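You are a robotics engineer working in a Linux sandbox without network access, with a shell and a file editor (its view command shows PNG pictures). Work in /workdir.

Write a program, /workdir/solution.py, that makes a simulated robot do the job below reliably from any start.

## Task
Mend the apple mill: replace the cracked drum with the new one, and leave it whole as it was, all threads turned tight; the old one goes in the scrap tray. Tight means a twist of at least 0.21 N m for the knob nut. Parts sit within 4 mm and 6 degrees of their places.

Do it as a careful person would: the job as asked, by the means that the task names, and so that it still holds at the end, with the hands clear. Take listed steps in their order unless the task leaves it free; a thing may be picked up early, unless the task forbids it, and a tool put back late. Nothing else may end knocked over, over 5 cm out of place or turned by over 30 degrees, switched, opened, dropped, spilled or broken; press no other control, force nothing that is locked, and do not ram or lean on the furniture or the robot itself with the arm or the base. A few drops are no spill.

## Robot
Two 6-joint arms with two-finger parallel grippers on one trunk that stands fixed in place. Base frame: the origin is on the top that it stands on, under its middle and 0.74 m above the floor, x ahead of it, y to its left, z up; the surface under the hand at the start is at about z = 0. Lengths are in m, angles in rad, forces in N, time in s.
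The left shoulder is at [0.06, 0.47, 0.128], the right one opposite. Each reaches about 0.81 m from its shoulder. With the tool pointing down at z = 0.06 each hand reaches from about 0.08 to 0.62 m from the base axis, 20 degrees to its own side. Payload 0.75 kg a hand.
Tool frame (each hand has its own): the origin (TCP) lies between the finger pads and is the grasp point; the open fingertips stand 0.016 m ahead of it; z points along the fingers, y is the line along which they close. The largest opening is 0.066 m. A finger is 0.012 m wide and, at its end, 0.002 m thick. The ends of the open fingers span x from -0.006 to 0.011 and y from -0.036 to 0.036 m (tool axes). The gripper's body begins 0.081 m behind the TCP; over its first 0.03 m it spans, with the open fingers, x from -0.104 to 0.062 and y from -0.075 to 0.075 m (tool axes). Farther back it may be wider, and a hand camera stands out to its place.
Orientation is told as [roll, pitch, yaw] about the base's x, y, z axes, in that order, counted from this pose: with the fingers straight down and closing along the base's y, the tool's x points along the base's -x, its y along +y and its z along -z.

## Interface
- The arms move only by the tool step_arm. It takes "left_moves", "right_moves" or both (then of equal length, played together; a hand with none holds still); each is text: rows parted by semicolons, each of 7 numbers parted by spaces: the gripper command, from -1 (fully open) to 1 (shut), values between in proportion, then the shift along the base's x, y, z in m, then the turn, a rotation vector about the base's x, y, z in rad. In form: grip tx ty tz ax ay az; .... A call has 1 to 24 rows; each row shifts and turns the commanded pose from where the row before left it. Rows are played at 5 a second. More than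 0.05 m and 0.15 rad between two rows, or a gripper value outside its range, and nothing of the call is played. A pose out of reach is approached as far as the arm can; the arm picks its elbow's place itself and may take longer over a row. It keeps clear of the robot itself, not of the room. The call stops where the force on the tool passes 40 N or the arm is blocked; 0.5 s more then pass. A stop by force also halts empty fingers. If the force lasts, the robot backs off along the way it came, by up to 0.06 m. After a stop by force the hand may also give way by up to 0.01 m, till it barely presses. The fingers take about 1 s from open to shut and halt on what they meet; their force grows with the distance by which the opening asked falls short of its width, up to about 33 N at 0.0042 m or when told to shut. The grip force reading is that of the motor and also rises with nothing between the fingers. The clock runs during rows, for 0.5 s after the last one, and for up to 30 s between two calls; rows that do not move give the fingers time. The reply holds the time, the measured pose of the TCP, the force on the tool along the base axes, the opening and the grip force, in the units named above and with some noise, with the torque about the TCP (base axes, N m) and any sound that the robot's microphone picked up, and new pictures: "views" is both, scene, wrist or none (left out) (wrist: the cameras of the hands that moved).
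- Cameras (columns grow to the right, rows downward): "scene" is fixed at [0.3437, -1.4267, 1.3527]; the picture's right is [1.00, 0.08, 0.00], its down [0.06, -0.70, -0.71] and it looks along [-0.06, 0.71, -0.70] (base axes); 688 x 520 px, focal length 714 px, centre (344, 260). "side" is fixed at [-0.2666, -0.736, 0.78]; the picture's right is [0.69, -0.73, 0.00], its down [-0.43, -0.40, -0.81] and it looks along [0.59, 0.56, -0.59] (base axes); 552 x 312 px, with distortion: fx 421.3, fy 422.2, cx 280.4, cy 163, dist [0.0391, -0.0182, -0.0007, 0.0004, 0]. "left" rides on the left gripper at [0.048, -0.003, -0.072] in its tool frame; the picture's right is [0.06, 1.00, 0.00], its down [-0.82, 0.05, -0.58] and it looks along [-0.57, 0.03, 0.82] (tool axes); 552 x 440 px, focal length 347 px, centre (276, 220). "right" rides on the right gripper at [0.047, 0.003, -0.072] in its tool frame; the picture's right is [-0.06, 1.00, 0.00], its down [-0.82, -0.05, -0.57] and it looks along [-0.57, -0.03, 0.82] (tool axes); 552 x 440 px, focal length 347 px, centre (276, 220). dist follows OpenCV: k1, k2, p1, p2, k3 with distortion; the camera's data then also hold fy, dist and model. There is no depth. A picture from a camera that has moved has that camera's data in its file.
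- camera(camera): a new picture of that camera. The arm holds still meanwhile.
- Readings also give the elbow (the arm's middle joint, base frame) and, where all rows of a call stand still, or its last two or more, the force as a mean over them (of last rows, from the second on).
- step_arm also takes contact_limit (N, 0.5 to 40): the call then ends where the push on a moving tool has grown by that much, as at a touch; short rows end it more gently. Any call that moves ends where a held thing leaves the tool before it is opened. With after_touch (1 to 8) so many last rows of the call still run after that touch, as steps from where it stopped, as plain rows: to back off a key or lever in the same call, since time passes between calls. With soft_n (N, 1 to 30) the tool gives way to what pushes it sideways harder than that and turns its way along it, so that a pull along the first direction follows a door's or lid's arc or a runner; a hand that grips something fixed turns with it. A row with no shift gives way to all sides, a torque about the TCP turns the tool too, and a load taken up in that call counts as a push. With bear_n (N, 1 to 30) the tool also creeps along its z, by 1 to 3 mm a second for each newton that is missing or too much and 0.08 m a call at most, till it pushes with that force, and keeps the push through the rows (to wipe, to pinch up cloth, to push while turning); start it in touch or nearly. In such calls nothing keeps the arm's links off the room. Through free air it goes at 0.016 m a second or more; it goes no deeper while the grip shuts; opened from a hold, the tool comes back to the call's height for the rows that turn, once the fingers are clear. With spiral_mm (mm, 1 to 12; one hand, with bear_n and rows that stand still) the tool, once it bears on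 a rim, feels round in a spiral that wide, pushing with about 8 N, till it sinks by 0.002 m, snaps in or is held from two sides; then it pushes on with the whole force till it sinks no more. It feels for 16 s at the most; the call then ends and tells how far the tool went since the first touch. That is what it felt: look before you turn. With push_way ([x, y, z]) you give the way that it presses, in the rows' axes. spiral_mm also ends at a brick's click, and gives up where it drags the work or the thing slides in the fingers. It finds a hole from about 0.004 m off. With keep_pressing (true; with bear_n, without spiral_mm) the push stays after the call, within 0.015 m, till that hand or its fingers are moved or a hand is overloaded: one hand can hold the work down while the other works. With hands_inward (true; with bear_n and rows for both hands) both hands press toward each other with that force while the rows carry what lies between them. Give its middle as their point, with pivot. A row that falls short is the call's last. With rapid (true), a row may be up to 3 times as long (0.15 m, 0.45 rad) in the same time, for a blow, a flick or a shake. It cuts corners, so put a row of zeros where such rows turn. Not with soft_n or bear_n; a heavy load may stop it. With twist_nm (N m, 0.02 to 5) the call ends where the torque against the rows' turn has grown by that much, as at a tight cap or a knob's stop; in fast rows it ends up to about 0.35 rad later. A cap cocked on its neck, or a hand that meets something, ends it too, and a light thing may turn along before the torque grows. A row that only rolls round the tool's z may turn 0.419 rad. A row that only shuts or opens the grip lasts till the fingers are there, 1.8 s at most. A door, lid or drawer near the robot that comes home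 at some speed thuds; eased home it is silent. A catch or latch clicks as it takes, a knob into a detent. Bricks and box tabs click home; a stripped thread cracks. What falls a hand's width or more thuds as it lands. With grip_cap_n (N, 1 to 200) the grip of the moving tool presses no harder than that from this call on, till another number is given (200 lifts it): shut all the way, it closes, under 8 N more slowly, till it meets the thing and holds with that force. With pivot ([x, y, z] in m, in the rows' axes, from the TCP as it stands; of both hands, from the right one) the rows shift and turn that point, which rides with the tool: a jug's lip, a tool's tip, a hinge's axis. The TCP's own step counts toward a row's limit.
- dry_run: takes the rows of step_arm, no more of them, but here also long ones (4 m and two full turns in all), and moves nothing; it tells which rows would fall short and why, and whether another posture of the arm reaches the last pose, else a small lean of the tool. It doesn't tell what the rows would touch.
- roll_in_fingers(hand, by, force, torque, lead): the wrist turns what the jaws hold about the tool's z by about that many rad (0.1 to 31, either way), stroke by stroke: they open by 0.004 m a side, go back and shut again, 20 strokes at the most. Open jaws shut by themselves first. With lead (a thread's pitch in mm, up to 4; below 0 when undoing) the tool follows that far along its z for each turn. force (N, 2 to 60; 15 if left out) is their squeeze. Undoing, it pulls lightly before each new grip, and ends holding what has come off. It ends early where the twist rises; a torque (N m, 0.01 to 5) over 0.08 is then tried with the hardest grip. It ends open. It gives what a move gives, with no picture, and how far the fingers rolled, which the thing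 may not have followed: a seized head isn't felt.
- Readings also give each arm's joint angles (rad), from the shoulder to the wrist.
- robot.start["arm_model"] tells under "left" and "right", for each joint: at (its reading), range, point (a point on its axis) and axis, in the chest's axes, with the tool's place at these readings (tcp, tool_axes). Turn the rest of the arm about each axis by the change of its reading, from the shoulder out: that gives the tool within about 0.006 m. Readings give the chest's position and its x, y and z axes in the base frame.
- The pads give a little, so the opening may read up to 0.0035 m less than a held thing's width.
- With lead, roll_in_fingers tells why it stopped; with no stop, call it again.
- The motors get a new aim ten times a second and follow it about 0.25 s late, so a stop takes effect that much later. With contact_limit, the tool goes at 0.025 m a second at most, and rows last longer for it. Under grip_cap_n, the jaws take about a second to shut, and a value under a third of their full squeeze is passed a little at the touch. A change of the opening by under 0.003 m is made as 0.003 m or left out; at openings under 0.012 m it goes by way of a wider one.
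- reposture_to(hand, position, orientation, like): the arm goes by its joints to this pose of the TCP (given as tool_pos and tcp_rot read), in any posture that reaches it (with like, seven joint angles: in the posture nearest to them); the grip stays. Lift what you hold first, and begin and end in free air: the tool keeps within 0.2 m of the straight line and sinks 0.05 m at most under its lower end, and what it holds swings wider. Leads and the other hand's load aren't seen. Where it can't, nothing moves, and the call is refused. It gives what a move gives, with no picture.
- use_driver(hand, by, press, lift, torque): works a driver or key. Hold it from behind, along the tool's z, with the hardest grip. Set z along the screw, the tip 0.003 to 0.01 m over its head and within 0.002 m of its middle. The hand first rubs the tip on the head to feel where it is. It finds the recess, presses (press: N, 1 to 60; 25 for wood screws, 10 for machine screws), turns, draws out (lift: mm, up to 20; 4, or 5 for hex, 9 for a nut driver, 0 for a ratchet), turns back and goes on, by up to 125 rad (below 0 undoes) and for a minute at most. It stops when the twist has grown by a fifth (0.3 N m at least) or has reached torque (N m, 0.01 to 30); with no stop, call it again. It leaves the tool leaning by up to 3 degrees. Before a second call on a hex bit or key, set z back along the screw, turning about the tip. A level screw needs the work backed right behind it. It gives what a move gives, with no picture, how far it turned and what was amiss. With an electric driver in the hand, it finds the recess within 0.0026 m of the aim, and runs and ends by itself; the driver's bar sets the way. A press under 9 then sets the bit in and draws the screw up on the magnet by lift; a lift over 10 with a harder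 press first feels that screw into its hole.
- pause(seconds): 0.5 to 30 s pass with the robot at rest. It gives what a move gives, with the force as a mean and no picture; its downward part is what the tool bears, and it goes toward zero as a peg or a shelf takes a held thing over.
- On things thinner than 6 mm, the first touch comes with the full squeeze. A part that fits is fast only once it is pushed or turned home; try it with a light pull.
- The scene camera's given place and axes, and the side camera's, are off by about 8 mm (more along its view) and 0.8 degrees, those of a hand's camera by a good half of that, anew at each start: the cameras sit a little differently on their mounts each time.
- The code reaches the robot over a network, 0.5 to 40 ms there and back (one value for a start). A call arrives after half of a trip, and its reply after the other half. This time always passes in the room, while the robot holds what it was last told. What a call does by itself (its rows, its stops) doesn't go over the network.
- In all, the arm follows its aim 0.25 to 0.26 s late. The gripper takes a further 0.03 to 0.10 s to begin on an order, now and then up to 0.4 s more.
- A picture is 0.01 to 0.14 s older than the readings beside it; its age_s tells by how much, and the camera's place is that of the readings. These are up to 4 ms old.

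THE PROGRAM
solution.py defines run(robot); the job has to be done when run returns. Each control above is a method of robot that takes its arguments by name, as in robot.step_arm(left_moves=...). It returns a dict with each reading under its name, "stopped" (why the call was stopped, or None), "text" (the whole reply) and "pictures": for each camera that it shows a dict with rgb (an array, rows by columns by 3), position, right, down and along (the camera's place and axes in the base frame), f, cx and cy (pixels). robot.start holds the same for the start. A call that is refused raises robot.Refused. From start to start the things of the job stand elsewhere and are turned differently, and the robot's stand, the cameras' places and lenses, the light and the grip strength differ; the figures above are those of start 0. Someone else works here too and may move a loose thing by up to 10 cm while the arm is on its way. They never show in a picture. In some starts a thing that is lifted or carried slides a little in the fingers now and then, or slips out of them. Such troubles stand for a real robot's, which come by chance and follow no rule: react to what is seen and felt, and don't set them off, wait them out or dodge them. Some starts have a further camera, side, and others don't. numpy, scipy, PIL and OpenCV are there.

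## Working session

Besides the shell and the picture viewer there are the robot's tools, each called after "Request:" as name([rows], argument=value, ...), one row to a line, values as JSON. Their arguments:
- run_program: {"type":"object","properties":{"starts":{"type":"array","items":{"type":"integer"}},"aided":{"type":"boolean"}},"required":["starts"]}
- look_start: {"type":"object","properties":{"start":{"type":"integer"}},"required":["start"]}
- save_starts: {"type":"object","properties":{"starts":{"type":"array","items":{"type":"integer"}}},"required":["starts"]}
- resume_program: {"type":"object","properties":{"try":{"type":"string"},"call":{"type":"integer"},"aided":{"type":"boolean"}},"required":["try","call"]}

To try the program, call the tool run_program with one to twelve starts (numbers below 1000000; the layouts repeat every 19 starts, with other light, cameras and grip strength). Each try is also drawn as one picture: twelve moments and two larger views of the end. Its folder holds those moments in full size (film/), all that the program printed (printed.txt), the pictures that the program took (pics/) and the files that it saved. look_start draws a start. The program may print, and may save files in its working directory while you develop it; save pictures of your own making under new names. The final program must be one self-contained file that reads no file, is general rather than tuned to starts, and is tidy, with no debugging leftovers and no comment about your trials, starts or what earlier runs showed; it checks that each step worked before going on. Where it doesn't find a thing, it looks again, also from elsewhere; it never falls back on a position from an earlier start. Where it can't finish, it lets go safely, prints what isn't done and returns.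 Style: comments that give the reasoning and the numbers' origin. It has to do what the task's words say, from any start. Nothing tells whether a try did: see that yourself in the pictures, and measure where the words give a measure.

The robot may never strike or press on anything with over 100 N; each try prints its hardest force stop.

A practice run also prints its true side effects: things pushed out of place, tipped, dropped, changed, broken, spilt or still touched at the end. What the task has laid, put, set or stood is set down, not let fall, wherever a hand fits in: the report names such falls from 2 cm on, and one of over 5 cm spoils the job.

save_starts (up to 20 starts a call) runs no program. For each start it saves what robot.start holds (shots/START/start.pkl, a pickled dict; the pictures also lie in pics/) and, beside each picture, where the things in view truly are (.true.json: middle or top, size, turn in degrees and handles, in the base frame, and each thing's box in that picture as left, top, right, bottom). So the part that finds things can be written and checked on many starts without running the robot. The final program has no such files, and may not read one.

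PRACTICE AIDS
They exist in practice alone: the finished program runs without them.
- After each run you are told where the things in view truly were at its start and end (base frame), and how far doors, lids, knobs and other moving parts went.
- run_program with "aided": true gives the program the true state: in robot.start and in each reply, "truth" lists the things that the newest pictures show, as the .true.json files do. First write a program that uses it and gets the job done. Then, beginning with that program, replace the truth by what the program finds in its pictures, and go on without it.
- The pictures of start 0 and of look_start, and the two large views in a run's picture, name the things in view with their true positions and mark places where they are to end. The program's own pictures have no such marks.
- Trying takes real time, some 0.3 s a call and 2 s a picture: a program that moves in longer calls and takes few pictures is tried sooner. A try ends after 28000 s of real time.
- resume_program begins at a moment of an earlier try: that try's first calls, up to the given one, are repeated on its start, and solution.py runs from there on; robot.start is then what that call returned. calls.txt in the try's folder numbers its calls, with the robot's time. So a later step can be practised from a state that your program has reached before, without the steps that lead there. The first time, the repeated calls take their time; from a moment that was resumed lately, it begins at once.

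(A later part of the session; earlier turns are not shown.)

```bash
cd /workdir && cat src/a_geom.py src/b_see.py
```

```text
import itertools
from dataclasses import dataclass

import cv2
import numpy as np
from scipy.optimize import least_squares
from scipy.spatial.transform import Rotation

# ------------------------------------------------------------------ poses
# Lengths are millimetres everywhere but in the calls to the robot.  A pose is a
# 4 x 4 matrix; a small change of pose is a shift and a turn about its own origin,
# both along the base axes.

DEG = np.pi / 180
X, Y, Z = np.eye(3)


def turn(vector):
    return cv2.Rodrigues(np.asarray(vector, float))[0]


def turn_of(matrix):
    return Rotation.from_matrix(matrix).as_rotvec()


def pose(place=(0, 0, 0), rotation=None):
    result = np.eye(4)
    result[:3, 3] = place
    if rotation is not None:
        result[:3, :3] = rotation
    return result


def inv(t):
    return pose(-t[:3, :3].T @ t[:3, 3], t[:3, :3].T)


def apply(t, points):
    return np.asarray(points, float) @ t[:3, :3].T + t[:3, 3]


def shifted(t, shift):
    return pose(t[:3, 3] + shift, t[:3, :3])


def nudged(t, change):
    return pose(t[:3, 3] + change[:3], turn(change[3:]) @ t[:3, :3])


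def change_to(new, old):
    return np.r_[new[:3, 3] - old[:3, 3], turn_of(new[:3, :3] @ old[:3, :3].T)]


def unit(v):
    return v / np.maximum(np.linalg.norm(v, axis=-1, keepdims=True), 1e-12)


def swing(a, b):
    """The smallest turn that takes one unit vector to another."""
    return unit(np.cross(a, b)) * np.arctan2(np.linalg.norm(np.cross(a, b)), a @ b)


def cross_matrix(v):
    return np.array([[0, -v[2], v[1]], [v[2], 0, -v[0]], [-v[1], v[0], 0]])


def lever(arm):
    """Maps a change of pose to the same change as seen at a point `arm` away."""
    result = np.eye(6)
    result[:3, 3:] = -cross_matrix(arm)
    return result


def spread(mm, degrees, axes=np.eye(3)):
    """Covariance of a pose from its deviations along and about the given axes."""
    both = np.kron(np.eye(2), axes)
    return both @ np.diag(np.r_[np.ones(3) * mm, np.ones(3) * degrees * DEG] ** 2) @ both.T


def wrapped(angle, period=2 * np.pi):
    return (angle + period / 2) % period - period / 2


def yaw_of(t):
    return np.arctan2(t[1, 0] - t[0, 1], t[0, 0] + t[1, 1])


# ------------------------------------------------------------------ shapes

class Solid:
    """A convex body between two like polygons, less any convex holes."""

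    def __init__(self, first, second, stuff=None, holes=()):
        self.stuff, self.holes = stuff, holes
        first, second = np.array(first, float), np.array(second, float)
        self.corners = np.vstack([first, second])
        n = len(first)
        i, j = np.arange(n), (np.arange(n) + 1) % n
        sides = np.cross(second[j] - first, second - first[j])
        ends = [np.cross(p - p.mean(0), p[j] - p.mean(0)).sum(0) for p in (first, second)]
        normals = unit(np.vstack([sides, *ends]))
        on_face = np.vstack([(first + first[j] + second + second[j]) / 4, first.mean(0), second.mean(0)])
        normals *= np.sign(((on_face - self.corners.mean(0)) * normals).sum(1))[:, None]
        self.planes = np.c_[normals, (normals * on_face).sum(1)]
        self.edges = np.stack([np.vstack([first, second, first[j]]), np.vstack([first[j], second[j], second[j]])], 1)
        self.edge_faces = np.c_[np.r_[i, i, i], np.r_[np.full(n, n), np.full(n, n + 1), j]]

    def moved(self, where):
        return Solid(*np.split(apply(where, self.corners), 2), self.stuff, [hole.moved(where) for hole in self.holes])


def slab(x, y, z):
    return [(x[0], y[0], z), (x[1], y[0], z), (x[1], y[1], z), (x[0], y[1], z)]


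def both_ways(span):
    return span if isinstance(span, tuple) else (-span, span)


def box(x, y, z, stuff=None, holes=()):
    """Each span is (from, to), or one number for as much either way."""
    x, y, z = map(both_ways, (x, y, z))
    return Solid(slab(x, y, z[0]), slab(x, y, z[1]), stuff, holes)


def rod(axis, span, radius, stuff=None, holes=(), at=(0, 0, 0), facets=24):
    """A cylinder along a coordinate axis; with two radii, a cone."""
    angle = (np.arange(facets) + 0.5) * 2 * np.pi / facets
    circle = np.outer(np.cos(angle), np.roll(axis, 1)) + np.outer(np.sin(angle), np.roll(axis, 2))
    ends = [circle * r + axis * s + at for r, s in zip(np.ones(2) * radius, both_ways(span))]
    return Solid(*ends, stuff, holes)


class Shape:
    """A rigid part: its solids, packed for casting rays and listing edges."""

    def __init__(self, *solids, creases=True):
        self.solids, self.creases = solids, creases
        holes = [(k, hole) for k, solid in enumerate(solids) for hole in solid.holes]
        every = list(solids) + [hole for _, hole in holes]
        sizes = [len(s.planes) for s in every]
        self.starts = np.cumsum([0] + sizes[:-1])
        self.planes = np.vstack([s.planes for s in every])
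        self.hole_in = [(k, len(solids) + i) for i, (k, _) in enumerate(holes)]
        self.stuff = np.array([s.stuff for s in solids])
        self.edges = np.vstack([s.edges for s in every])
        self.edge_faces = np.vstack([s.edge_faces + start for s, start in zip(every, self.starts)])
        self.of_hole = np.concatenate([np.full(len(s.edges), k >= len(solids)) for k, s in enumerate(every)])
        normals = self.planes[self.edge_faces, :3]
        self.sharp = (normals[:, 0] * normals[:, 1]).sum(1) < np.cos(32 * DEG)
        self.corners = np.vstack([s.corners for s in solids])
        self.middle = (self.corners.min(0) + self.corners.max(0)) / 2
        self.radius = np.linalg.norm(self.corners - self.middle, axis=1).max()

    def cast(self, origin, rays):
        """How far along each ray the part is met (inf if not), and its stuff there."""
        depth, stuff = np.full(len(rays), np.inf), np.zeros(len(rays), int)
        near = np.linalg.norm(np.cross(unit(rays), self.middle - origin), axis=1) < self.radius
        if not near.any():
            return depth, stuff
        slope = (self.planes[:, :3] @ rays[near].T).astype(np.float32)
        slope[slope == 0] = 1e-9
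        t = (self.planes[:, 3] - self.planes[:, :3] @ origin).astype(np.float32)[:, None] / slope
        ends = np.r_[self.starts[1:], len(t)]
        enter, leave = np.where(slope < 0, t, -np.inf), np.where(slope > 0, t, np.inf)
        enter = np.array([enter[a:b].max(0) for a, b in zip(self.starts, ends)])
        leave = np.array([leave[a:b].min(0) for a, b in zip(self.starts, ends)])
        for k, h in self.hole_in * 2:
            inside = (enter[h] < enter[k] + 0.02) & (leave[h] > enter[k]) & (leave[h] > enter[h])
            enter[k] = np.where(inside, leave[h], enter[k])
        n = len(self.solids)
        met = np.where((enter[:n] < leave[:n] - 0.02) & (enter[:n] > 0), enter[:n], np.inf)
        depth[near], stuff[near] = met.min(0), self.stuff[met.argmin(0)]
        return depth, stuff


# ------------------------------------------------------------------ seeing

OTHER, GREEN, RED, WOOD, OCHRE, STEEL, BLACK, RUST, BROWN = range(9)

# What each stuff looks like: the ranges of log(red / green), log(blue / green) and
# log brightness that hold nearly all its pixels, once the table's hue is TABLE_HUE.
# OTHER is whatever lies behind the parts, which is mostly the table.
TABLE_HUE = np.array([0.07, -0.20])
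LOOKS = np.array([
    [(-0.05, 0.16), (-0.36, 0.05), (4.3, 9.0)],   # OTHER
    [(-2.00, -0.05), (-0.70, 0.05), (0.0, 9.0)],  # GREEN
    [(0.50, 3.00), (-0.50, 0.15), (0.0, 9.0)],    # RED
    [(0.18, 0.52), (-0.85, -0.36), (3.3, 9.0)],   # WOOD
    [(0.17, 0.75), (-1.50, -0.48), (3.0, 9.0)],   # OCHRE
    [(-0.08, 0.28), (-0.48, 0.12), (3.6, 9.0)],   # STEEL
    [(-0.15, 0.22), (-0.32, 0.25), (0.0, 4.3)],   # BLACK
    [(0.10, 0.90), (-0.60, -0.05), (0.0, 4.6)],   # RUST
    [(0.08, 0.32), (-0.38, -0.04), (2.5, 5.1)],   # BROWN
], np.float32)
LOOK_SOFTNESS = np.array([0.05, 0.06, 0.2], np.float32)


class View:
    """A picture, free of distortion, with the pose its camera is believed to have."""

    def __init__(self, picture, camera=None, tint=(0, 0)):
        rgb = np.asarray(picture["rgb"], np.uint8)
        self.f, self.centre = picture["f"], np.array([picture["cx"], picture["cy"]]) - 0.5
        if picture.get("dist") is not None:
            def lens(fy):
                return np.array([[self.f, 0, self.centre[0]], [0, fy, self.centre[1]], [0, 0, 1]])
            rgb = cv2.undistort(rgb, lens(picture.get("fy", self.f)), np.array(picture["dist"]), None, lens(self.f))
        self.rgb = rgb
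        self.size = np.array(rgb.shape[1::-1])
        axes = np.array([picture["right"], picture["down"], picture["along"]]).T
        self.told = pose(np.array(picture["position"]) * 1000, Rotation.from_matrix(axes).as_matrix())
        self.camera = self.told if camera is None else camera
        # The square root evens out the grain between dark and bright areas.
        self.tone = cv2.GaussianBlur(np.sqrt(rgb.astype(np.float32) + 12), (0, 0), 0.7)
        red, green, blue = cv2.split(np.log(cv2.GaussianBlur(rgb.astype(np.float32), (0, 0), 0.9) + 12))
        self.colour = cv2.merge([red - green - float(tint[0]), blue - green - float(tint[1]), (red + green + blue) / 3])
        self.looks = np.array([self.likeness(ranges) for ranges in LOOKS])
        self.looks[OTHER] = np.maximum(self.looks[OTHER], 0.3)
        self.looks[GREEN] = np.maximum(self.looks[GREEN], 0.8 * (self.colour[..., 2] < 3.2))
        self.blind = np.zeros(rgb.shape[:2], bool)
        self.distance = None

    def likeness(self, ranges):
        outside = np.maximum(np.maximum(ranges[:, 0] - self.colour, self.colour - ranges[:, 1]), 0) / LOOK_SOFTNESS
        return np.exp(-0.5 * (outside ** 2).sum(2))

    def project(self, points):
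        local = apply(inv(self.camera), points)
        return self.f * local[..., :2] / np.maximum(local[..., 2:], 1) + self.centre, local[..., 2]

    def rays(self, pixels):
        flat = (np.asarray(pixels, float) - self.centre) / self.f
        return np.concatenate([flat, np.ones(flat.shape[:-1] + (1,))], -1) @ self.camera[:3, :3].T

    def on_level(self, pixels, height):
        rays = self.rays(pixels)
        return self.camera[:3, 3] + rays * (height - self.camera[2, 3]) / np.minimum(rays[..., 2:], -1e-3)

    def shows(self, pixels, margin=4):
        inside = ((pixels > margin) & (pixels < self.size - 1 - margin)).all(-1)
        column, row = np.moveaxis(np.clip(np.round(pixels), 0, self.size - 1).astype(int), -1, 0)
        return inside & ~self.blind[row, column]

    def edge_distance(self):
        """For eight headings, each pixel's distance from the nearest edge that runs so."""
        if self.distance is None:
            dx, dy = (cv2.Sobel(self.tone, cv2.CV_32F, *order) for order in ((1, 0), (0, 1)))
            edge = cv2.Canny((dx * 100).astype(np.int16), (dy * 100).astype(np.int16), 120, 220, L2gradient=True) > 0
            angle = np.arctan2(2 * (dx * dy).sum(2), (dx ** 2 - dy ** 2).sum(2)) / 2
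            self.distance = np.array([
                cv2.distanceTransform(np.uint8(~edge | self.blind | (abs(wrapped(angle - k * np.pi / 8, np.pi)) > 0.35)),
                                      cv2.DIST_L2, 3) for k in range(8)])
        return self.distance

    def parts(self, pixels, side, stuff):
        """How well the colours either side of the pixels fit two stuffs, in that order."""
        def like(at, kind):
            column, row = np.moveaxis(np.clip(at + 0.5, 0, self.size - 1).astype(int), -1, 0)
            return self.looks[kind, row, column]
        first, second = stuff[..., 0], stuff[..., 1]
        reverse = like(pixels - side, second) * like(pixels + side, first) * (first != second)
        return like(pixels - side, first) * like(pixels + side, second) * (1 - 0.6 * reverse)

    def cast(self, pixels, bodies):
        rays = self.rays(pixels)
        depth, stuff = np.full(len(rays), np.inf), np.full(len(rays), OTHER)
        for shape, where in bodies:
            d, s = shape.cast(apply(inv(where), self.camera[:3, 3]), rays @ where[:3, :3])
            stuff, depth = np.where(d < depth, s, stuff), np.minimum(d, depth)
        return depth, stuff


class Outline:
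    """Points on those edges of a part that a view should show."""

    def __init__(self, view, shape, where, others=(), gap=5.0):
        eye = apply(inv(where), view.camera[:3, 3])
        facing = (shape.planes[:, :3] @ eye > shape.planes[:, 3])[shape.edge_faces]
        ends, depth = view.project(apply(where, shape.edges))
        wanted = np.where(shape.of_hole, shape.sharp, (facing[:, 0] != facing[:, 1]) | (facing[:, 0] & shape.sharp))
        wanted &= depth.min(1) > 8
        length = np.minimum(np.linalg.norm(ends[:, 1] - ends[:, 0], axis=1), 900) * wanted
        marks = np.arange(gap / 2, length.sum(), gap)
        edge = np.searchsorted(np.cumsum(length), marks)
        part = 1 - (np.cumsum(length)[edge] - marks) / length[edge]
        points = shape.edges[edge, 0] + part[:, None] * (shape.edges[edge, 1] - shape.edges[edge, 0])
        pixels, depth = view.project(apply(where, points))
        normals = unit(ends[edge, 1] - ends[edge, 0])[:, ::-1] * (1, -1)
        keep = view.shows(pixels)
        edge, part, points, pixels, depth, normals = (a[keep] for a in (edge, part, points, pixels, depth, normals))
        # A ray to either side tells whether the edge is hidden, whether the surface
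        # really breaks there, and which two stuffs meet.
        beside = np.vstack([pixels - 0.8 * normals, pixels + 0.8 * normals])
        met, stuff = (a.reshape(2, -1) for a in view.cast(beside, [(shape, where), *others]))
        behind = (1 - depth / met) * view.f
        keep = (behind.min(0) > -5) & (np.abs(behind).min(0) < 5)
        keep &= (np.abs(behind.sum(0)) > 0.3) & shape.creases | (stuff[0] != stuff[1])
        self.edge, self.part, self.points, self.normals = edge[keep], part[keep], points[keep], normals[keep]
        self.pixels, self.stuff = pixels[keep], stuff[:, keep].T
        self.step = (behind.max(0) > 8)[keep]

    def motion(self, view, where):
        """Where the points show, and how they move there as the pose is nudged."""
        world = apply(where, self.points)
        pixels, depth = view.project(world)
        flat = (pixels - view.centre) / view.f
        axes = view.camera[:3, :3].T
        by_shift = (axes[:2] - flat[:, :, None] * axes[2]) * (view.f / np.maximum(depth, 1))[:, None, None]
        return pixels, np.concatenate([by_shift, np.cross((world - where[:3, 3])[:, None], by_shift)], 2)


def sample(image, pixels):
    pixels = pixels.astype(np.float32)
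    return cv2.remap(image, pixels[..., 0], pixels[..., 1], cv2.INTER_LINEAR, borderMode=cv2.BORDER_REPLICATE)


def edges_across(view, outline, reach):
    """The picture's edges across each outline point: their offsets (px) and weights."""
    offsets = np.arange(-reach - 1, reach + 1.1, 0.5)
    line = outline.pixels[:, None] + offsets[:, None] * outline.normals[:, None]
    along = (outline.normals[:, ::-1] * (1, -1))[:, None]
    tone = sum(sample(view.tone, line + k * along) for k in (-1.5, 0, 1.5)) / 3
    slope = np.linalg.norm(tone[:, 2:] - tone[:, :-2], axis=2)
    before, here, after = slope[:, :-2], slope[:, 1:-1], slope[:, 2:]
    peak = (here > before) & (here >= after) & view.shows(line[:, 2:-2], 1)
    offset = offsets[2:-2] + 0.25 * (after - before) / np.maximum(2 * here - before - after, 1e-6)
    fits = view.parts(line[:, 2:-2], 2.5 * outline.normals[:, None], outline.stuff[:, None])
    weight = peak * here ** 2 / (here ** 2 + 0.4 ** 2) * (0.08 + 0.92 * np.sqrt(fits))
    best = np.argsort(-weight, axis=1)[:, :4]
    return np.take_along_axis(offset, best, 1), np.take_along_axis(weight, best, 1)


@dataclass
class Sighting:
    """A part's pose as fitted to one view."""
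    pose: np.ndarray
    cov: np.ndarray        # what is left of the doubt about it
    weight: np.ndarray     # what the picture alone knows (inverse covariance) ...
    pull: np.ndarray       # ... and its gradient at that pose
    share: float           # of the outline that has a fitting edge
    count: float           # of such points

    def alone(self):
        """The covariance and the pose that the picture would give by itself."""
        cov = np.linalg.inv(self.weight + np.linalg.inv(spread(30, 10)))
        return cov, nudged(self.pose, cov @ self.pull)


def rough_poses(view, shape, where, cov, others, number):
    """The best few of many poses drawn from the doubt about a part."""
    outline = Outline(view, shape, where, others, gap=4)
    if len(outline.points) < 12:
        return [where]
    pixels, motion = outline.motion(view, where)
    some = np.linspace(0, len(pixels) - 1, min(len(pixels), 220)).astype(int)
    pixels, motion, normals, stuff = pixels[some], motion[some], outline.normals[some], outline.stuff[some]
    doubt = np.sqrt(np.einsum("nij,jk,nik->n", motion, cov, motion).mean())
    if doubt < 2.5:
        return [where]
    heading = np.round(np.arctan2(normals[:, 1], normals[:, 0]) * 8 / np.pi).astype(int) % 8
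    distance, root = view.edge_distance(), np.linalg.cholesky(cov + 1e-12 * np.eye(6))
    rng = np.random.default_rng(0)

    def score(draws, blur):
        at = pixels + (draws @ root.T @ motion.reshape(-1, 6).T).reshape(len(draws), -1, 2)
        u, v = np.moveaxis(np.clip(np.round(at), 0, view.size - 1).astype(int), -1, 0)
        near = np.exp(-0.5 * (distance[heading, v, u] / blur) ** 2)
        fits = view.parts(at, (blur + 1.5) * normals, stuff)
        return ((near + 0.25) * (fits + 0.1)).mean(1) - 0.004 * (draws ** 2).sum(1)

    blur = float(np.clip(doubt / 6, 2, 5))
    draws = rng.normal(size=(int(np.clip(12 * doubt ** 2, 300, 4000)), 6))
    order, starts = np.argsort(-score(draws, blur)), []
    moves = (motion[::8].reshape(-1, 6) @ root)
    for draw in draws[order[:300]]:
        if len(starts) < 2 * number and all(np.sqrt(np.mean((moves @ (draw - s)) ** 2) * 2) > 2 * blur for s in starts):
            starts.append(draw)
    # Each is then improved by smaller draws that move the outline by some pixels.
    gram = moves.T @ moves * 2 / len(moves)
    found = []
    for draw in starts:
        for step in (blur, blur / 1.5, 1.5):
            local = np.linalg.cholesky(np.linalg.inv(gram / step ** 2 * 2 + 2 * np.eye(6)))
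            tries = np.vstack([draw, draw + rng.normal(size=(120, 6)) @ local.T])
            scores = score(tries, max(step, 1.5))
            draw = tries[np.argsort(-scores)[:4]].mean(0)
        found.append((scores.max(), draw))
    found.sort(key=lambda item: -item[0])
    return [nudged(where, root @ draw) for value, draw in found[:number] if value > found[0][0] - 0.12]


def refine(view, shape, where, prior, cov, others):
    """Pulls a part's outline onto the nearest fitting edges."""
    trust = np.linalg.inv(cov)
    seen = Sighting(where, cov, np.zeros((6, 6)), np.zeros(6), 0.0, 0.0)
    for reach in (7, 4, 3):
        outline = Outline(view, shape, where, others, gap=4)
        if len(outline.points) < 8:
            return seen
        across = np.einsum("ni,nij->nj", outline.normals, outline.motion(view, where)[1])
        offset, weight = edges_across(view, outline, reach)
        change, home = np.zeros(6), change_to(prior, where)
        for blur in np.geomspace(reach / 2.2, 0.7, 7):
            near = weight * np.exp(-0.5 * ((offset - (across @ change)[:, None]) / blur) ** 2)
            match = near.sum(1) / (near.sum(1) + 0.1)
            goal = (near * offset).sum(1) / (near.sum(1) + 1e-9)
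            # Neighbouring points err alike, so each counts as a quarter.
            rows = across.T * match / (2 * blur) ** 2
            change = np.linalg.solve(rows @ across + trust, rows @ goal + trust @ home)
        where = nudged(where, change)
    plain = np.where(outline.stuff[:, 0] != outline.stuff[:, 1], 1, np.where(outline.step, 0.5, 0.25))
    count = (np.minimum(near.max(1) * 1.5, 1) * plain).sum()
    return Sighting(where, np.linalg.inv(rows @ across + trust), rows @ across, rows @ (goal - across @ change),
                    count / plain.sum(), count)


def locate(view, shape, where, cov, others=(), tries=3):
    """Finds a part in a view, given about where it is and how sure that is."""
    cov = cov + spread(0.02, 0.01)
    trust = np.linalg.inv(cov)

    def merit(seen):
        off = change_to(seen.pose, where)
        return seen.share * seen.count / (seen.count + 15) - 0.004 * off @ trust @ off

    return max((refine(view, shape, start, where, cov, others)
                for start in rough_poses(view, shape, where, cov, others, tries)), key=merit)
```

```bash
cd /workdir && cat src/c_parts.py src/d_arm.py src/e_bench.py
```

```text
# ------------------------------------------------------------------ the things
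# All poses are in the mill's frame: its origin is on the table under the hopper's
# middle, z is up, and the handwheel is on the -y side.  The sizes were measured by
# fitting these shapes to close pictures; they are good to about 0.3 mm.

AXLE_Z = 90.0
STUDS = (np.array([36.0, 58.0, 0.0]), np.array([-36.0, -58.0, 0.0]))


def frame_shape():
    solids = [box(75, 75, (0, 6), GREEN)]
    for y in ((-65, -51), (51, 65)):
        solids.append(box(52.3, y, (6, AXLE_Z), GREEN, [box(6.6, y, (83.7, AXLE_Z))]))
    for x in ((-52.3, -48.5), (48.5, 52.3)):
        solids.append(box(x, 51, (47.5, 77), GREEN))
    for x, y in itertools.product((-65, 65), (-64, 64)):
        solids.append(rod(Z, (6, 9), 3.4, STEEL, at=(x, y, 0), facets=12))
    solids += [rod(Z, (AXLE_Z, 142), 4, STEEL, at=stud, facets=12) for stud in STUDS]
    return Shape(*solids)


def drum_shape(body, metal):
    """About its axle's middle between the bearings; the square end is at -y."""
    return Shape(rod(Y, 47, 21, body), rod(Y, (-81, 68.5), 6, metal), box(4, (-103, -81), 4, metal))


def hopper_shape():
    """About the middle of its underside."""
    inside = Solid(slab((-26, 26), (-40, 40), 8), slab((-66, 66), (-40, 40), 56))
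    return Shape(box(52, 68, (0, 8), WOOD, [box(26, 40, (0, 8))]),
                 Solid(slab((-32, 32), (-45.7, 45.7), 8), slab((-72, 72), (-45.7, 45.7), 56), WOOD, [inside]))


def wheel_shape():
    """About the middle of its hub; the crank handle hangs at the bottom."""
    return Shape(rod(Y, 5.7, 49.9, RED, [rod(Y, 5.7, 40.1, facets=32)], facets=32),
                 box(11, 9.8, 11, RED, [box(4.4, 9.8, 4.4)]),
                 box((-41, -11), 2.8, 4, RED), box((11, 41), 2.8, 4, RED),
                 box(4, 2.8, (-41, -11), RED), box(4, 2.8, (11, 41), RED),
                 rod(Y, (-25, -5.7), (7.8, 5.5), WOOD, at=(0, 0, -45), facets=16),
                 rod(Y, (-36, -25), (6.5, 7.8), WOOD, at=(0, 0, -45), facets=16))


FRAME = frame_shape()
HOPPER = hopper_shape()
WHEEL = wheel_shape()
CAP = Shape(box(52, 7, (0, 28), OCHRE, [box(6.8, 7, (0, 6.6))]))
RING = Shape(rod(Y, 6, 12, OCHRE, [rod(Y, 6, 7)]))
NUT = Shape(rod(Z, (0, 62.4), 8, STEEL), rod(Z, (62.4, 80), 15.4, BLACK))
OLD_DRUM, NEW_DRUM = drum_shape(RUST, RUST), drum_shape(WOOD, STEEL)


def fingers(opening, back=-24.0):
    """The two fingers in the tool's frame, from their tips to `back`."""
    share = (15.8 - back) / 39.2
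    x = (-1.4 - 13.7 * share, 8.6 + 7.8 * share)
    sides = ((opening / 2 + 0.15, opening / 2 + 1.65), (opening / 2 + 0.15 + 3.7 * share, opening / 2 + 1.65 + 17.1 * share))
    return Shape(*(Solid(slab((-1.4, 8.6), np.multiply(sides[0], s), 15.8), slab(x, np.multiply(sides[1], s), back), BLACK)
                   for s in (-1, 1)), creases=False)


BLOCK = Shape(box(50, 37, (0, 18), BROWN, [box(34, (-33.9, -21.2), (4, 18)), box(7, (7.3, 32.2), (14.6, 18))]))


# ------------------------------------------------------------------ the arms

DOWN = np.diag([-1.0, 1.0, -1.0])   # the tool's axes with the fingers straight down
UPPER_ARM, ELBOW_OFFSET, FOREARM, WRIST = 300.0, 59.55, 300.0, 199.7   # from the arm model
FULL_REACH = np.hypot(UPPER_ARM, ELBOW_OFFSET) + FOREARM
JOINT_LIMITS = np.array([(-3.0, 3.0), (-1.75, 1.18), (0.2, 3.05), (-3.0, 3.0), (0.2, 2.15), (-3.0, 3.0)])
# How far each joint's aim must lead before friction lets it move (rad).
DEAD_BAND = np.array([2.5, 11.0, 4.0, 2.8, 4.0, 2.8]) / 1000
WIDEST = 66.0
# The doubt about an arm before it has looked: where its base stands in the mill's frame,
# the zero of each joint, and the camera's seat on the hand.
ARM_DOUBT = np.r_[[20.0] * 3, 1 * DEG, 1 * DEG, 4 * DEG, [3 * DEG] * 6, [4.0] * 3, [0.4 * DEG] * 3]
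# What those terms leave unexplained at the tool.
ARM_SCATTER = spread(0.7, 0.25)


class Trouble(Exception):
    """A step that did not work."""


def slopes(function, x, step=1e-5):
    """The matrix that tells how a pose changes with the numbers it depends on."""
    here = function(x)
    return np.array([change_to(function(x + step * e), here) / step for e in np.eye(len(x))]).T


class Arm:
    """One arm.  Its readings are off by degrees, so it learns its own errors from what
    its camera sees, and is always told where the tool is truly to go."""

    def __init__(self, robot, name, base=np.eye(4)):
        self.robot, self.name = robot, name
        self.side = 1 if name == "left" else -1
        self.shoulder = (np.array(robot.start["arm_model"][name]["point"][1]) + robot.start["chest position"]) * 1000
        self.grip, self.held, self.tint = -1.0, None, np.zeros(2)
        self.read(robot.start)
        self.aim, self.sag, self.anchored = self.q, np.array([0, -0.011, -0.009, 0, 0, 0]), False
        self.first_base = base
        self.first_mount = inv(self.forward(self.q)) @ View(robot.start["pictures"][name]).told
        self.errors, self.errors_cov = np.zeros(18), np.diag(ARM_DOUBT ** 2)
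        self.local, self.marks, self.mount_mark = np.eye(4), [], None

    # -- kinematics

    def forward(self, q):
        """The tool's pose in the robot's own reckoning."""
        about_z = -self.side * Z
        upper = turn(about_z * q[0]) @ turn(Y * q[1])
        fore = upper @ turn(Y * q[2])
        hand = fore @ turn(about_z * q[3]) @ turn(Y * q[4]) @ turn(about_z * q[5])
        return pose(self.shoulder + upper @ (ELBOW_OFFSET, 0, UPPER_ARM) + fore[:, 2] * FOREARM + hand[:, 2] * WRIST, hand)

    def inverse(self, tool):
        """Elbow-up joint angles for a pose; past full reach the arm is just stretched."""
        wrist = tool[:3, 3] - WRIST * tool[:3, 2] - self.shoulder
        upper, span = np.hypot(UPPER_ARM, ELBOW_OFFSET), np.linalg.norm(wrist)
        bend = np.arccos(np.clip((span ** 2 - upper ** 2 - FOREARM ** 2) / (2 * upper * FOREARM), -1, 1))
        kink, heading = np.arctan2(ELBOW_OFFSET, UPPER_ARM), np.arctan2(wrist[1], wrist[0])
        lift = np.arccos(wrist[2] / span) - np.arctan2(FOREARM * np.sin(bend), upper + FOREARM * np.cos(bend)) - kink
        hand = (turn(Z * heading) @ turn(Y * (lift + bend + kink))).T @ tool[:3, :3]
        roll = -self.side * np.arctan2(hand[2, 1], -hand[2, 0])
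        return np.array([-self.side * heading, lift, bend + kink, -self.side * np.arctan2(hand[1, 2], hand[0, 2]),
                         np.arccos(np.clip(hand[2, 2], -1, 1)), roll])

    @property
    def base(self):
        return self.local @ nudged(self.first_base, self.errors[:6])

    @property
    def mount(self):
        return nudged(self.first_mount, self.errors[12:])

    @property
    def tool(self):
        return self.base @ self.forward(self.q + self.errors[6:12])

    def joints_for(self, tool):
        return wrapped(self.inverse(inv(self.base) @ tool) - self.errors[6:12])

    def stretch(self, tool):
        """The distance from the shoulder to the wrist for a pose of the tool."""
        return np.linalg.norm(apply(tool, -WRIST * Z) - apply(self.base, self.shoulder))

    @staticmethod
    def allowed(q):
        return bool(((q > JOINT_LIMITS[:, 0]) & (q < JOINT_LIMITS[:, 1])).all())

    # -- learning its errors

    def camera_for(self, q, errors):
        return nudged(self.first_base, errors[:6]) @ self.forward(q + errors[6:12]) @ nudged(self.first_mount, errors[12:])

    def doubt_at(self, point):
        """The covariance of a fixed thing's pose that comes from not knowing the camera's."""
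        camera = self.camera_for(self.q, self.errors)
        by_errors = lever(point - camera[:3, 3]) @ slopes(lambda e: self.camera_for(self.q, e), self.errors)
        by_tool = lever(point - self.tool[:3, 3])
        return by_errors @ self.errors_cov @ by_errors.T + by_tool @ ARM_SCATTER @ by_tool.T

    def learn(self, camera, seen):
        """Takes in a sighting of the mill, which truly stands at the origin."""
        seen_cov, found = seen.alone()
        by_tool = lever(-self.tool[:3, 3])
        scatter = by_tool @ ARM_SCATTER @ by_tool.T
        self.marks.append((self.q, inv(camera) @ found, np.linalg.inv(np.linalg.cholesky(seen_cov + scatter))))
        self.fit()
        # The rest of the misfit belongs to this posture, and holds for moves near it.
        rest = change_to(np.eye(4), self.camera_for(self.q, self.errors) @ self.marks[-1][1])
        self.local = nudged(np.eye(4), scatter @ np.linalg.solve(seen_cov + scatter, rest))

    def fit(self):
        def misfits(errors):
            rows = [errors / ARM_DOUBT]
            if self.mount_mark:
                rows.append(self.mount_mark[1] @ change_to(nudged(self.first_mount, errors[12:]), self.mount_mark[0]))
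            for q, mill, scale in self.marks:
                row = scale @ change_to(self.camera_for(q, errors) @ mill, np.eye(4))
                # A sighting that is far out counts less.
                rows.append(row / (1 + row @ row / 25) ** 0.25)
            return np.concatenate(rows)

        result = least_squares(misfits, self.errors, x_scale=ARM_DOUBT, max_nfev=12 if len(self.marks) < 6 else 3)
        self.errors, self.errors_cov = result.x, np.linalg.inv(result.jac.T @ result.jac)

    # -- moving

    def read(self, reply):
        def get(key):
            return np.array(reply[f"{self.name}_{key}"])
        # The tool's pose is read more finely than the joints are, so it refines them.
        told = pose(get("tool_pos") * 1000, Rotation.from_euler("xyz", get("tcp_rot")).as_matrix() @ DOWN)
        q = np.delete(get("joint angles"), 2)
        fine = np.repeat([1 / 0.05, 1 / 0.0005], 3)
        rows = slopes(self.forward, q) * fine[:, None]
        self.q = q + np.linalg.solve(rows.T @ rows + np.eye(6) / 0.001 ** 2, rows.T @ (fine * change_to(told, self.forward(q))))
        self.opening, self.squeeze = float(get("opening")) * 1000, float(get("finger_force"))
        self.force, self.torque, self.reply = get("ft_force"), get("wrist_torque"), reply

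    def call(self, method, **arguments):
        try:
            reply = getattr(self.robot, method)(**arguments)
        except self.robot.Refused as refusal:
            raise Trouble(f"{method} was refused: {refusal}") from None
        self.read(reply)
        return reply

    def anchor(self):
        """Rows count from the commanded pose, which a stop leaves unknown; this sets it."""
        self.aim = self.q + self.sag
        aim = self.forward(self.aim)
        self.call("reposture_to", hand=self.name, position=list(aim[:3, 3] / 1000),
                  orientation=list(Rotation.from_matrix(aim[:3, :3] @ DOWN).as_euler("xyz")),
                  like=list(np.insert(self.q, 2, 0)))
        self.anchored = True

    def play(self, aims, **options):
        """Sends a row for each set of joint aims; returns why it was stopped, if it was."""
        for first in range(0, len(aims), 24):
            rows = []
            for aim in aims[first:first + 24]:
                change = change_to(self.forward(aim), self.forward(self.aim))
                rows.append(" ".join(f"{v:.7f}" for v in (self.grip, *change[:3] / 1000, *change[3:])))
                self.aim = aim
            reply = self.call("step_arm", **{f"{self.name}_moves": "; ".join(rows)}, **options)
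            stopped = reply["stopped"] or ("out of reach" if "out of reach" in reply["text"] else None)
            if stopped:
                self.aim, self.anchored = self.q, False
                return stopped
        return None

    @property
    def lead(self):
        """How far each joint's aim leads it, apart from what bears the arm's weight."""
        return self.aim - self.sag - self.q

    def follow(self, path, speed, free=True, **options):
        """Runs through joint angles at `speed` mm a row, each joint's aim leading it by
        its dead band, so that the tool keeps to the path."""
        path = np.array([self.q, *path])
        tools = [self.forward(q) for q in path]
        steps = [change_to(b, a) for a, b in zip(tools, tools[1:])]
        travel = np.cumsum([0] + [max(np.linalg.norm(s[:3]), 230 * np.linalg.norm(s[3:]), 1e-6) for s in steps])
        # Fast moves begin and end gently.
        rows = int(np.ceil(travel[-1] / speed)) + (3 if speed > 8 else 0)
        pace = np.minimum(np.minimum(np.arange(rows) + 1, rows - np.arange(rows)), 3 if speed > 8 else 1)
        marks = np.cumsum(pace) / pace.sum() * travel[-1]
        angles = np.array([np.interp(marks, travel, joint) for joint in path.T]).T
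        lead, run, aims = np.clip(self.lead, -DEAD_BAND, DEAD_BAND), np.zeros(6), []
        for step, q in zip(np.diff([self.q, *angles], axis=0), angles):
            lead = np.clip(lead + 4 * step, -DEAD_BAND, DEAD_BAND)
            run = np.where(step * run > 0, run + step, step)
            aims.append(q + self.sag + lead)
        stopped = self.play(aims, **options)
        if free and not stopped:
            # A joint that has just slid some way rests at the end of its dead band.
            expected = np.where(abs(run) > DEAD_BAND, lead, np.clip(self.lead, -DEAD_BAND, DEAD_BAND))
            self.sag = self.sag + 0.8 * (self.lead - expected)
        return stopped

    def line(self, goal, start=None):
        """Joint angles along the straight way between two poses; the wrist rolls evenly."""
        start = self.tool if start is None else start
        change = np.r_[goal[:3, 3] - start[:3, 3], swing(start[:3, 2], goal[:3, 2])]
        rolls = self.joints_for(start)[5], self.joints_for(goal)[5]
        steps = max(np.linalg.norm(change[:3]) / 6, np.linalg.norm(change[3:]) / 0.05, abs(rolls[1] - rolls[0]) / 0.1)
        return [np.r_[self.joints_for(nudged(start, change * share))[:5], np.interp(share, (0, 1), rolls)]
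                for share in np.linspace(0, 1, 2 + int(steps))[1:]]

    def slide(self, goal, speed=6.0, free=True, **options):
        return self.follow(self.line(goal), speed, free, **options)

    def settle(self, goal, way=-Z, within=0.6, point=(0, 0, 16), tries=8, back=5.0):
        """Brings a point of the tool onto the line that leads through its goal along `way`.

        The joints stick and slip, so creeping up on a goal fails.  Instead the arm backs
        off and comes in again, each time with its aim mended by the last miss."""
        wanted, spot = self.joints_for(goal), pose(point)
        run = wanted - self.joints_for(shifted(goal, -back * way))
        sign = np.where(run < 0, -1, 1)
        end = wanted + sign * DEAD_BAND
        start = wanted - sign * (DEAD_BAND + np.maximum(abs(run), 0.004))
        self.trace = []
        for attempt in range(tries + 1):
            miss = change_to(goal @ spot, self.tool @ spot)
            along = miss[:3] @ way
            across, askew = np.linalg.norm(miss[:3] - along * way), np.linalg.norm(miss[3:]) / DEG
            self.trace.append('%.1f/%.1f/%.1f' % (across, along, askew))
            near = abs(along) < max(1.5, within) and askew < max(0.7, within)
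            if near and across < within or attempt == tries:
                return near and across < within
            # What is left of a small miss is for the wrist, whose jerks are the finest.
            rows = slopes(lambda q: self.base @ self.forward(q) @ spot, self.q + self.errors[6:12])[:3, 3:5]
            flat = np.eye(3) - np.outer(way, way)
            step = np.linalg.solve(rows.T @ flat @ rows + 60 ** 2 * np.eye(2), rows.T @ flat @ miss[:3])
            if near and across < 1.5 and np.linalg.norm(flat @ (miss[:3] - rows @ step)) < 0.6 * within:
                aim = self.aim.copy()
                aim[3:5] += step + (abs(step) > 0.001) * np.sign(step) * np.maximum(0.7 * DEAD_BAND[3:5] - np.sign(step) * self.lead[3:5], 0)
                self.play([aim])
                self.trace[-1] += 'w'
            else:
                self.play([self.sag + start + (end - start) * share for share in (0, 0, 0, 0.4, 0.7, 0.9, 1, 1)])
                self.sag = self.sag + 0.7 * (wanted - self.q)

    def open_to(self, opening):
        self.grip = float(np.clip(1 - 2 * opening / WIDEST, -1, 1))
        return self.play([self.aim])


# ------------------------------------------------------------------ the bench

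@dataclass(eq=False)
class Thing:
    name: str
    shape: Shape
    pose: np.ndarray            # in the mill's frame; while it is held, in the tool's
    holder: Arm = None

    @property
    def where(self):
        return self.pose if self.holder is None else self.holder.tool @ self.pose


def joined(things):
    """One shape made of several things that stand fast together."""
    return Shape(*(solid.moved(thing.pose) for thing in things for solid in thing.shape.solids))


def finger_shadow(view, tool, opening):
    """The pixels that the hand's own fingers cover."""
    mask = np.zeros(view.blind.shape, np.uint8)
    for finger, border in zip(fingers(opening).solids, (-999, 999)):
        corners = view.project(apply(tool, finger.corners))[0]
        tip, inner_tip, outer, inner = corners[[2, 0, 6, 4]]
        # Behind the tapered part each finger has a square heel.
        heel = tip + 1.45 * (outer - tip)
        edge = [corners[1], tip, heel, heel + (border, 0), (heel[0] + border, 999), inner_tip + 4 * (inner - inner_tip), inner_tip]
        cv2.fillPoly(mask, [np.int32(np.round(edge))], 1)
    return cv2.dilate(mask, np.ones((7, 7), np.uint8)) > 0


class Bench:
    """What is known of the things on the table, and how the hands look at them."""

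    def __init__(self, robot, base):
        self.robot = robot
        self.arms = [Arm(robot, name, base) for name in ("left", "right")]
        self.frame = Thing("frame", FRAME, np.eye(4))
        self.nuts = [Thing("knob nut", NUT, pose(stud + 126 * Z)) for stud in STUDS]
        self.caps = [Thing("bearing cap", CAP, pose((0, stud[1], AXLE_Z))) for stud in STUDS]
        self.hopper = Thing("hopper", HOPPER, pose(118 * Z))
        self.wheel = Thing("handwheel", WHEEL, pose((0, -91.2, AXLE_Z)))
        self.ring = Thing("spacer ring", RING, pose((0, -72.6, AXLE_Z - 1)))
        self.old_drum = Thing("cracked drum", OLD_DRUM, pose(AXLE_Z * Z))
        self.things = [self.frame, *self.nuts, *self.caps, self.hopper, self.wheel, self.ring, self.old_drum]
        self.untouched = [self.frame, *self.caps, self.hopper]

    def bodies(self, but=()):
        return [(thing.shape, thing.where) for thing in self.things if thing not in but]

    def look(self, arm):
        arm.play([arm.aim], views="wrist")
        view = View(arm.reply["pictures"][arm.name], arm.tool @ arm.mount, arm.tint)
        view.blind = finger_shadow(view, arm.tool, arm.opening)
        return view

    def seat_camera(self, arm, view):
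        """The fingers show in every picture, which tells how the camera sits on the hand."""
        own = View(arm.reply["pictures"][arm.name], arm.first_mount, arm.tint)
        by_camera = lever(-arm.first_mount[:3, 3])
        seen = locate(own, fingers(arm.opening), np.eye(4), by_camera @ np.diag(ARM_DOUBT[12:] ** 2) @ by_camera.T)
        cov, found = seen.alone()
        back = lever(arm.first_mount[:3, 3])
        arm.mount_mark = inv(found) @ arm.first_mount, np.linalg.inv(np.linalg.cholesky(back @ (cov + spread(0.2, 0.4)) @ back.T))
        arm.fit()
        return seen

    def sight_mill(self, arm, view):
        """Corrects what the arm believes of itself, and with it the view's camera."""
        seen = locate(view, joined(self.untouched), np.eye(4), 2 * arm.doubt_at(np.zeros(3)), self.bodies(self.untouched))
        if seen.share > 0.5 and seen.count > 25:
            arm.learn(view.camera, seen)
            view.camera = arm.tool @ arm.mount
        return seen
```

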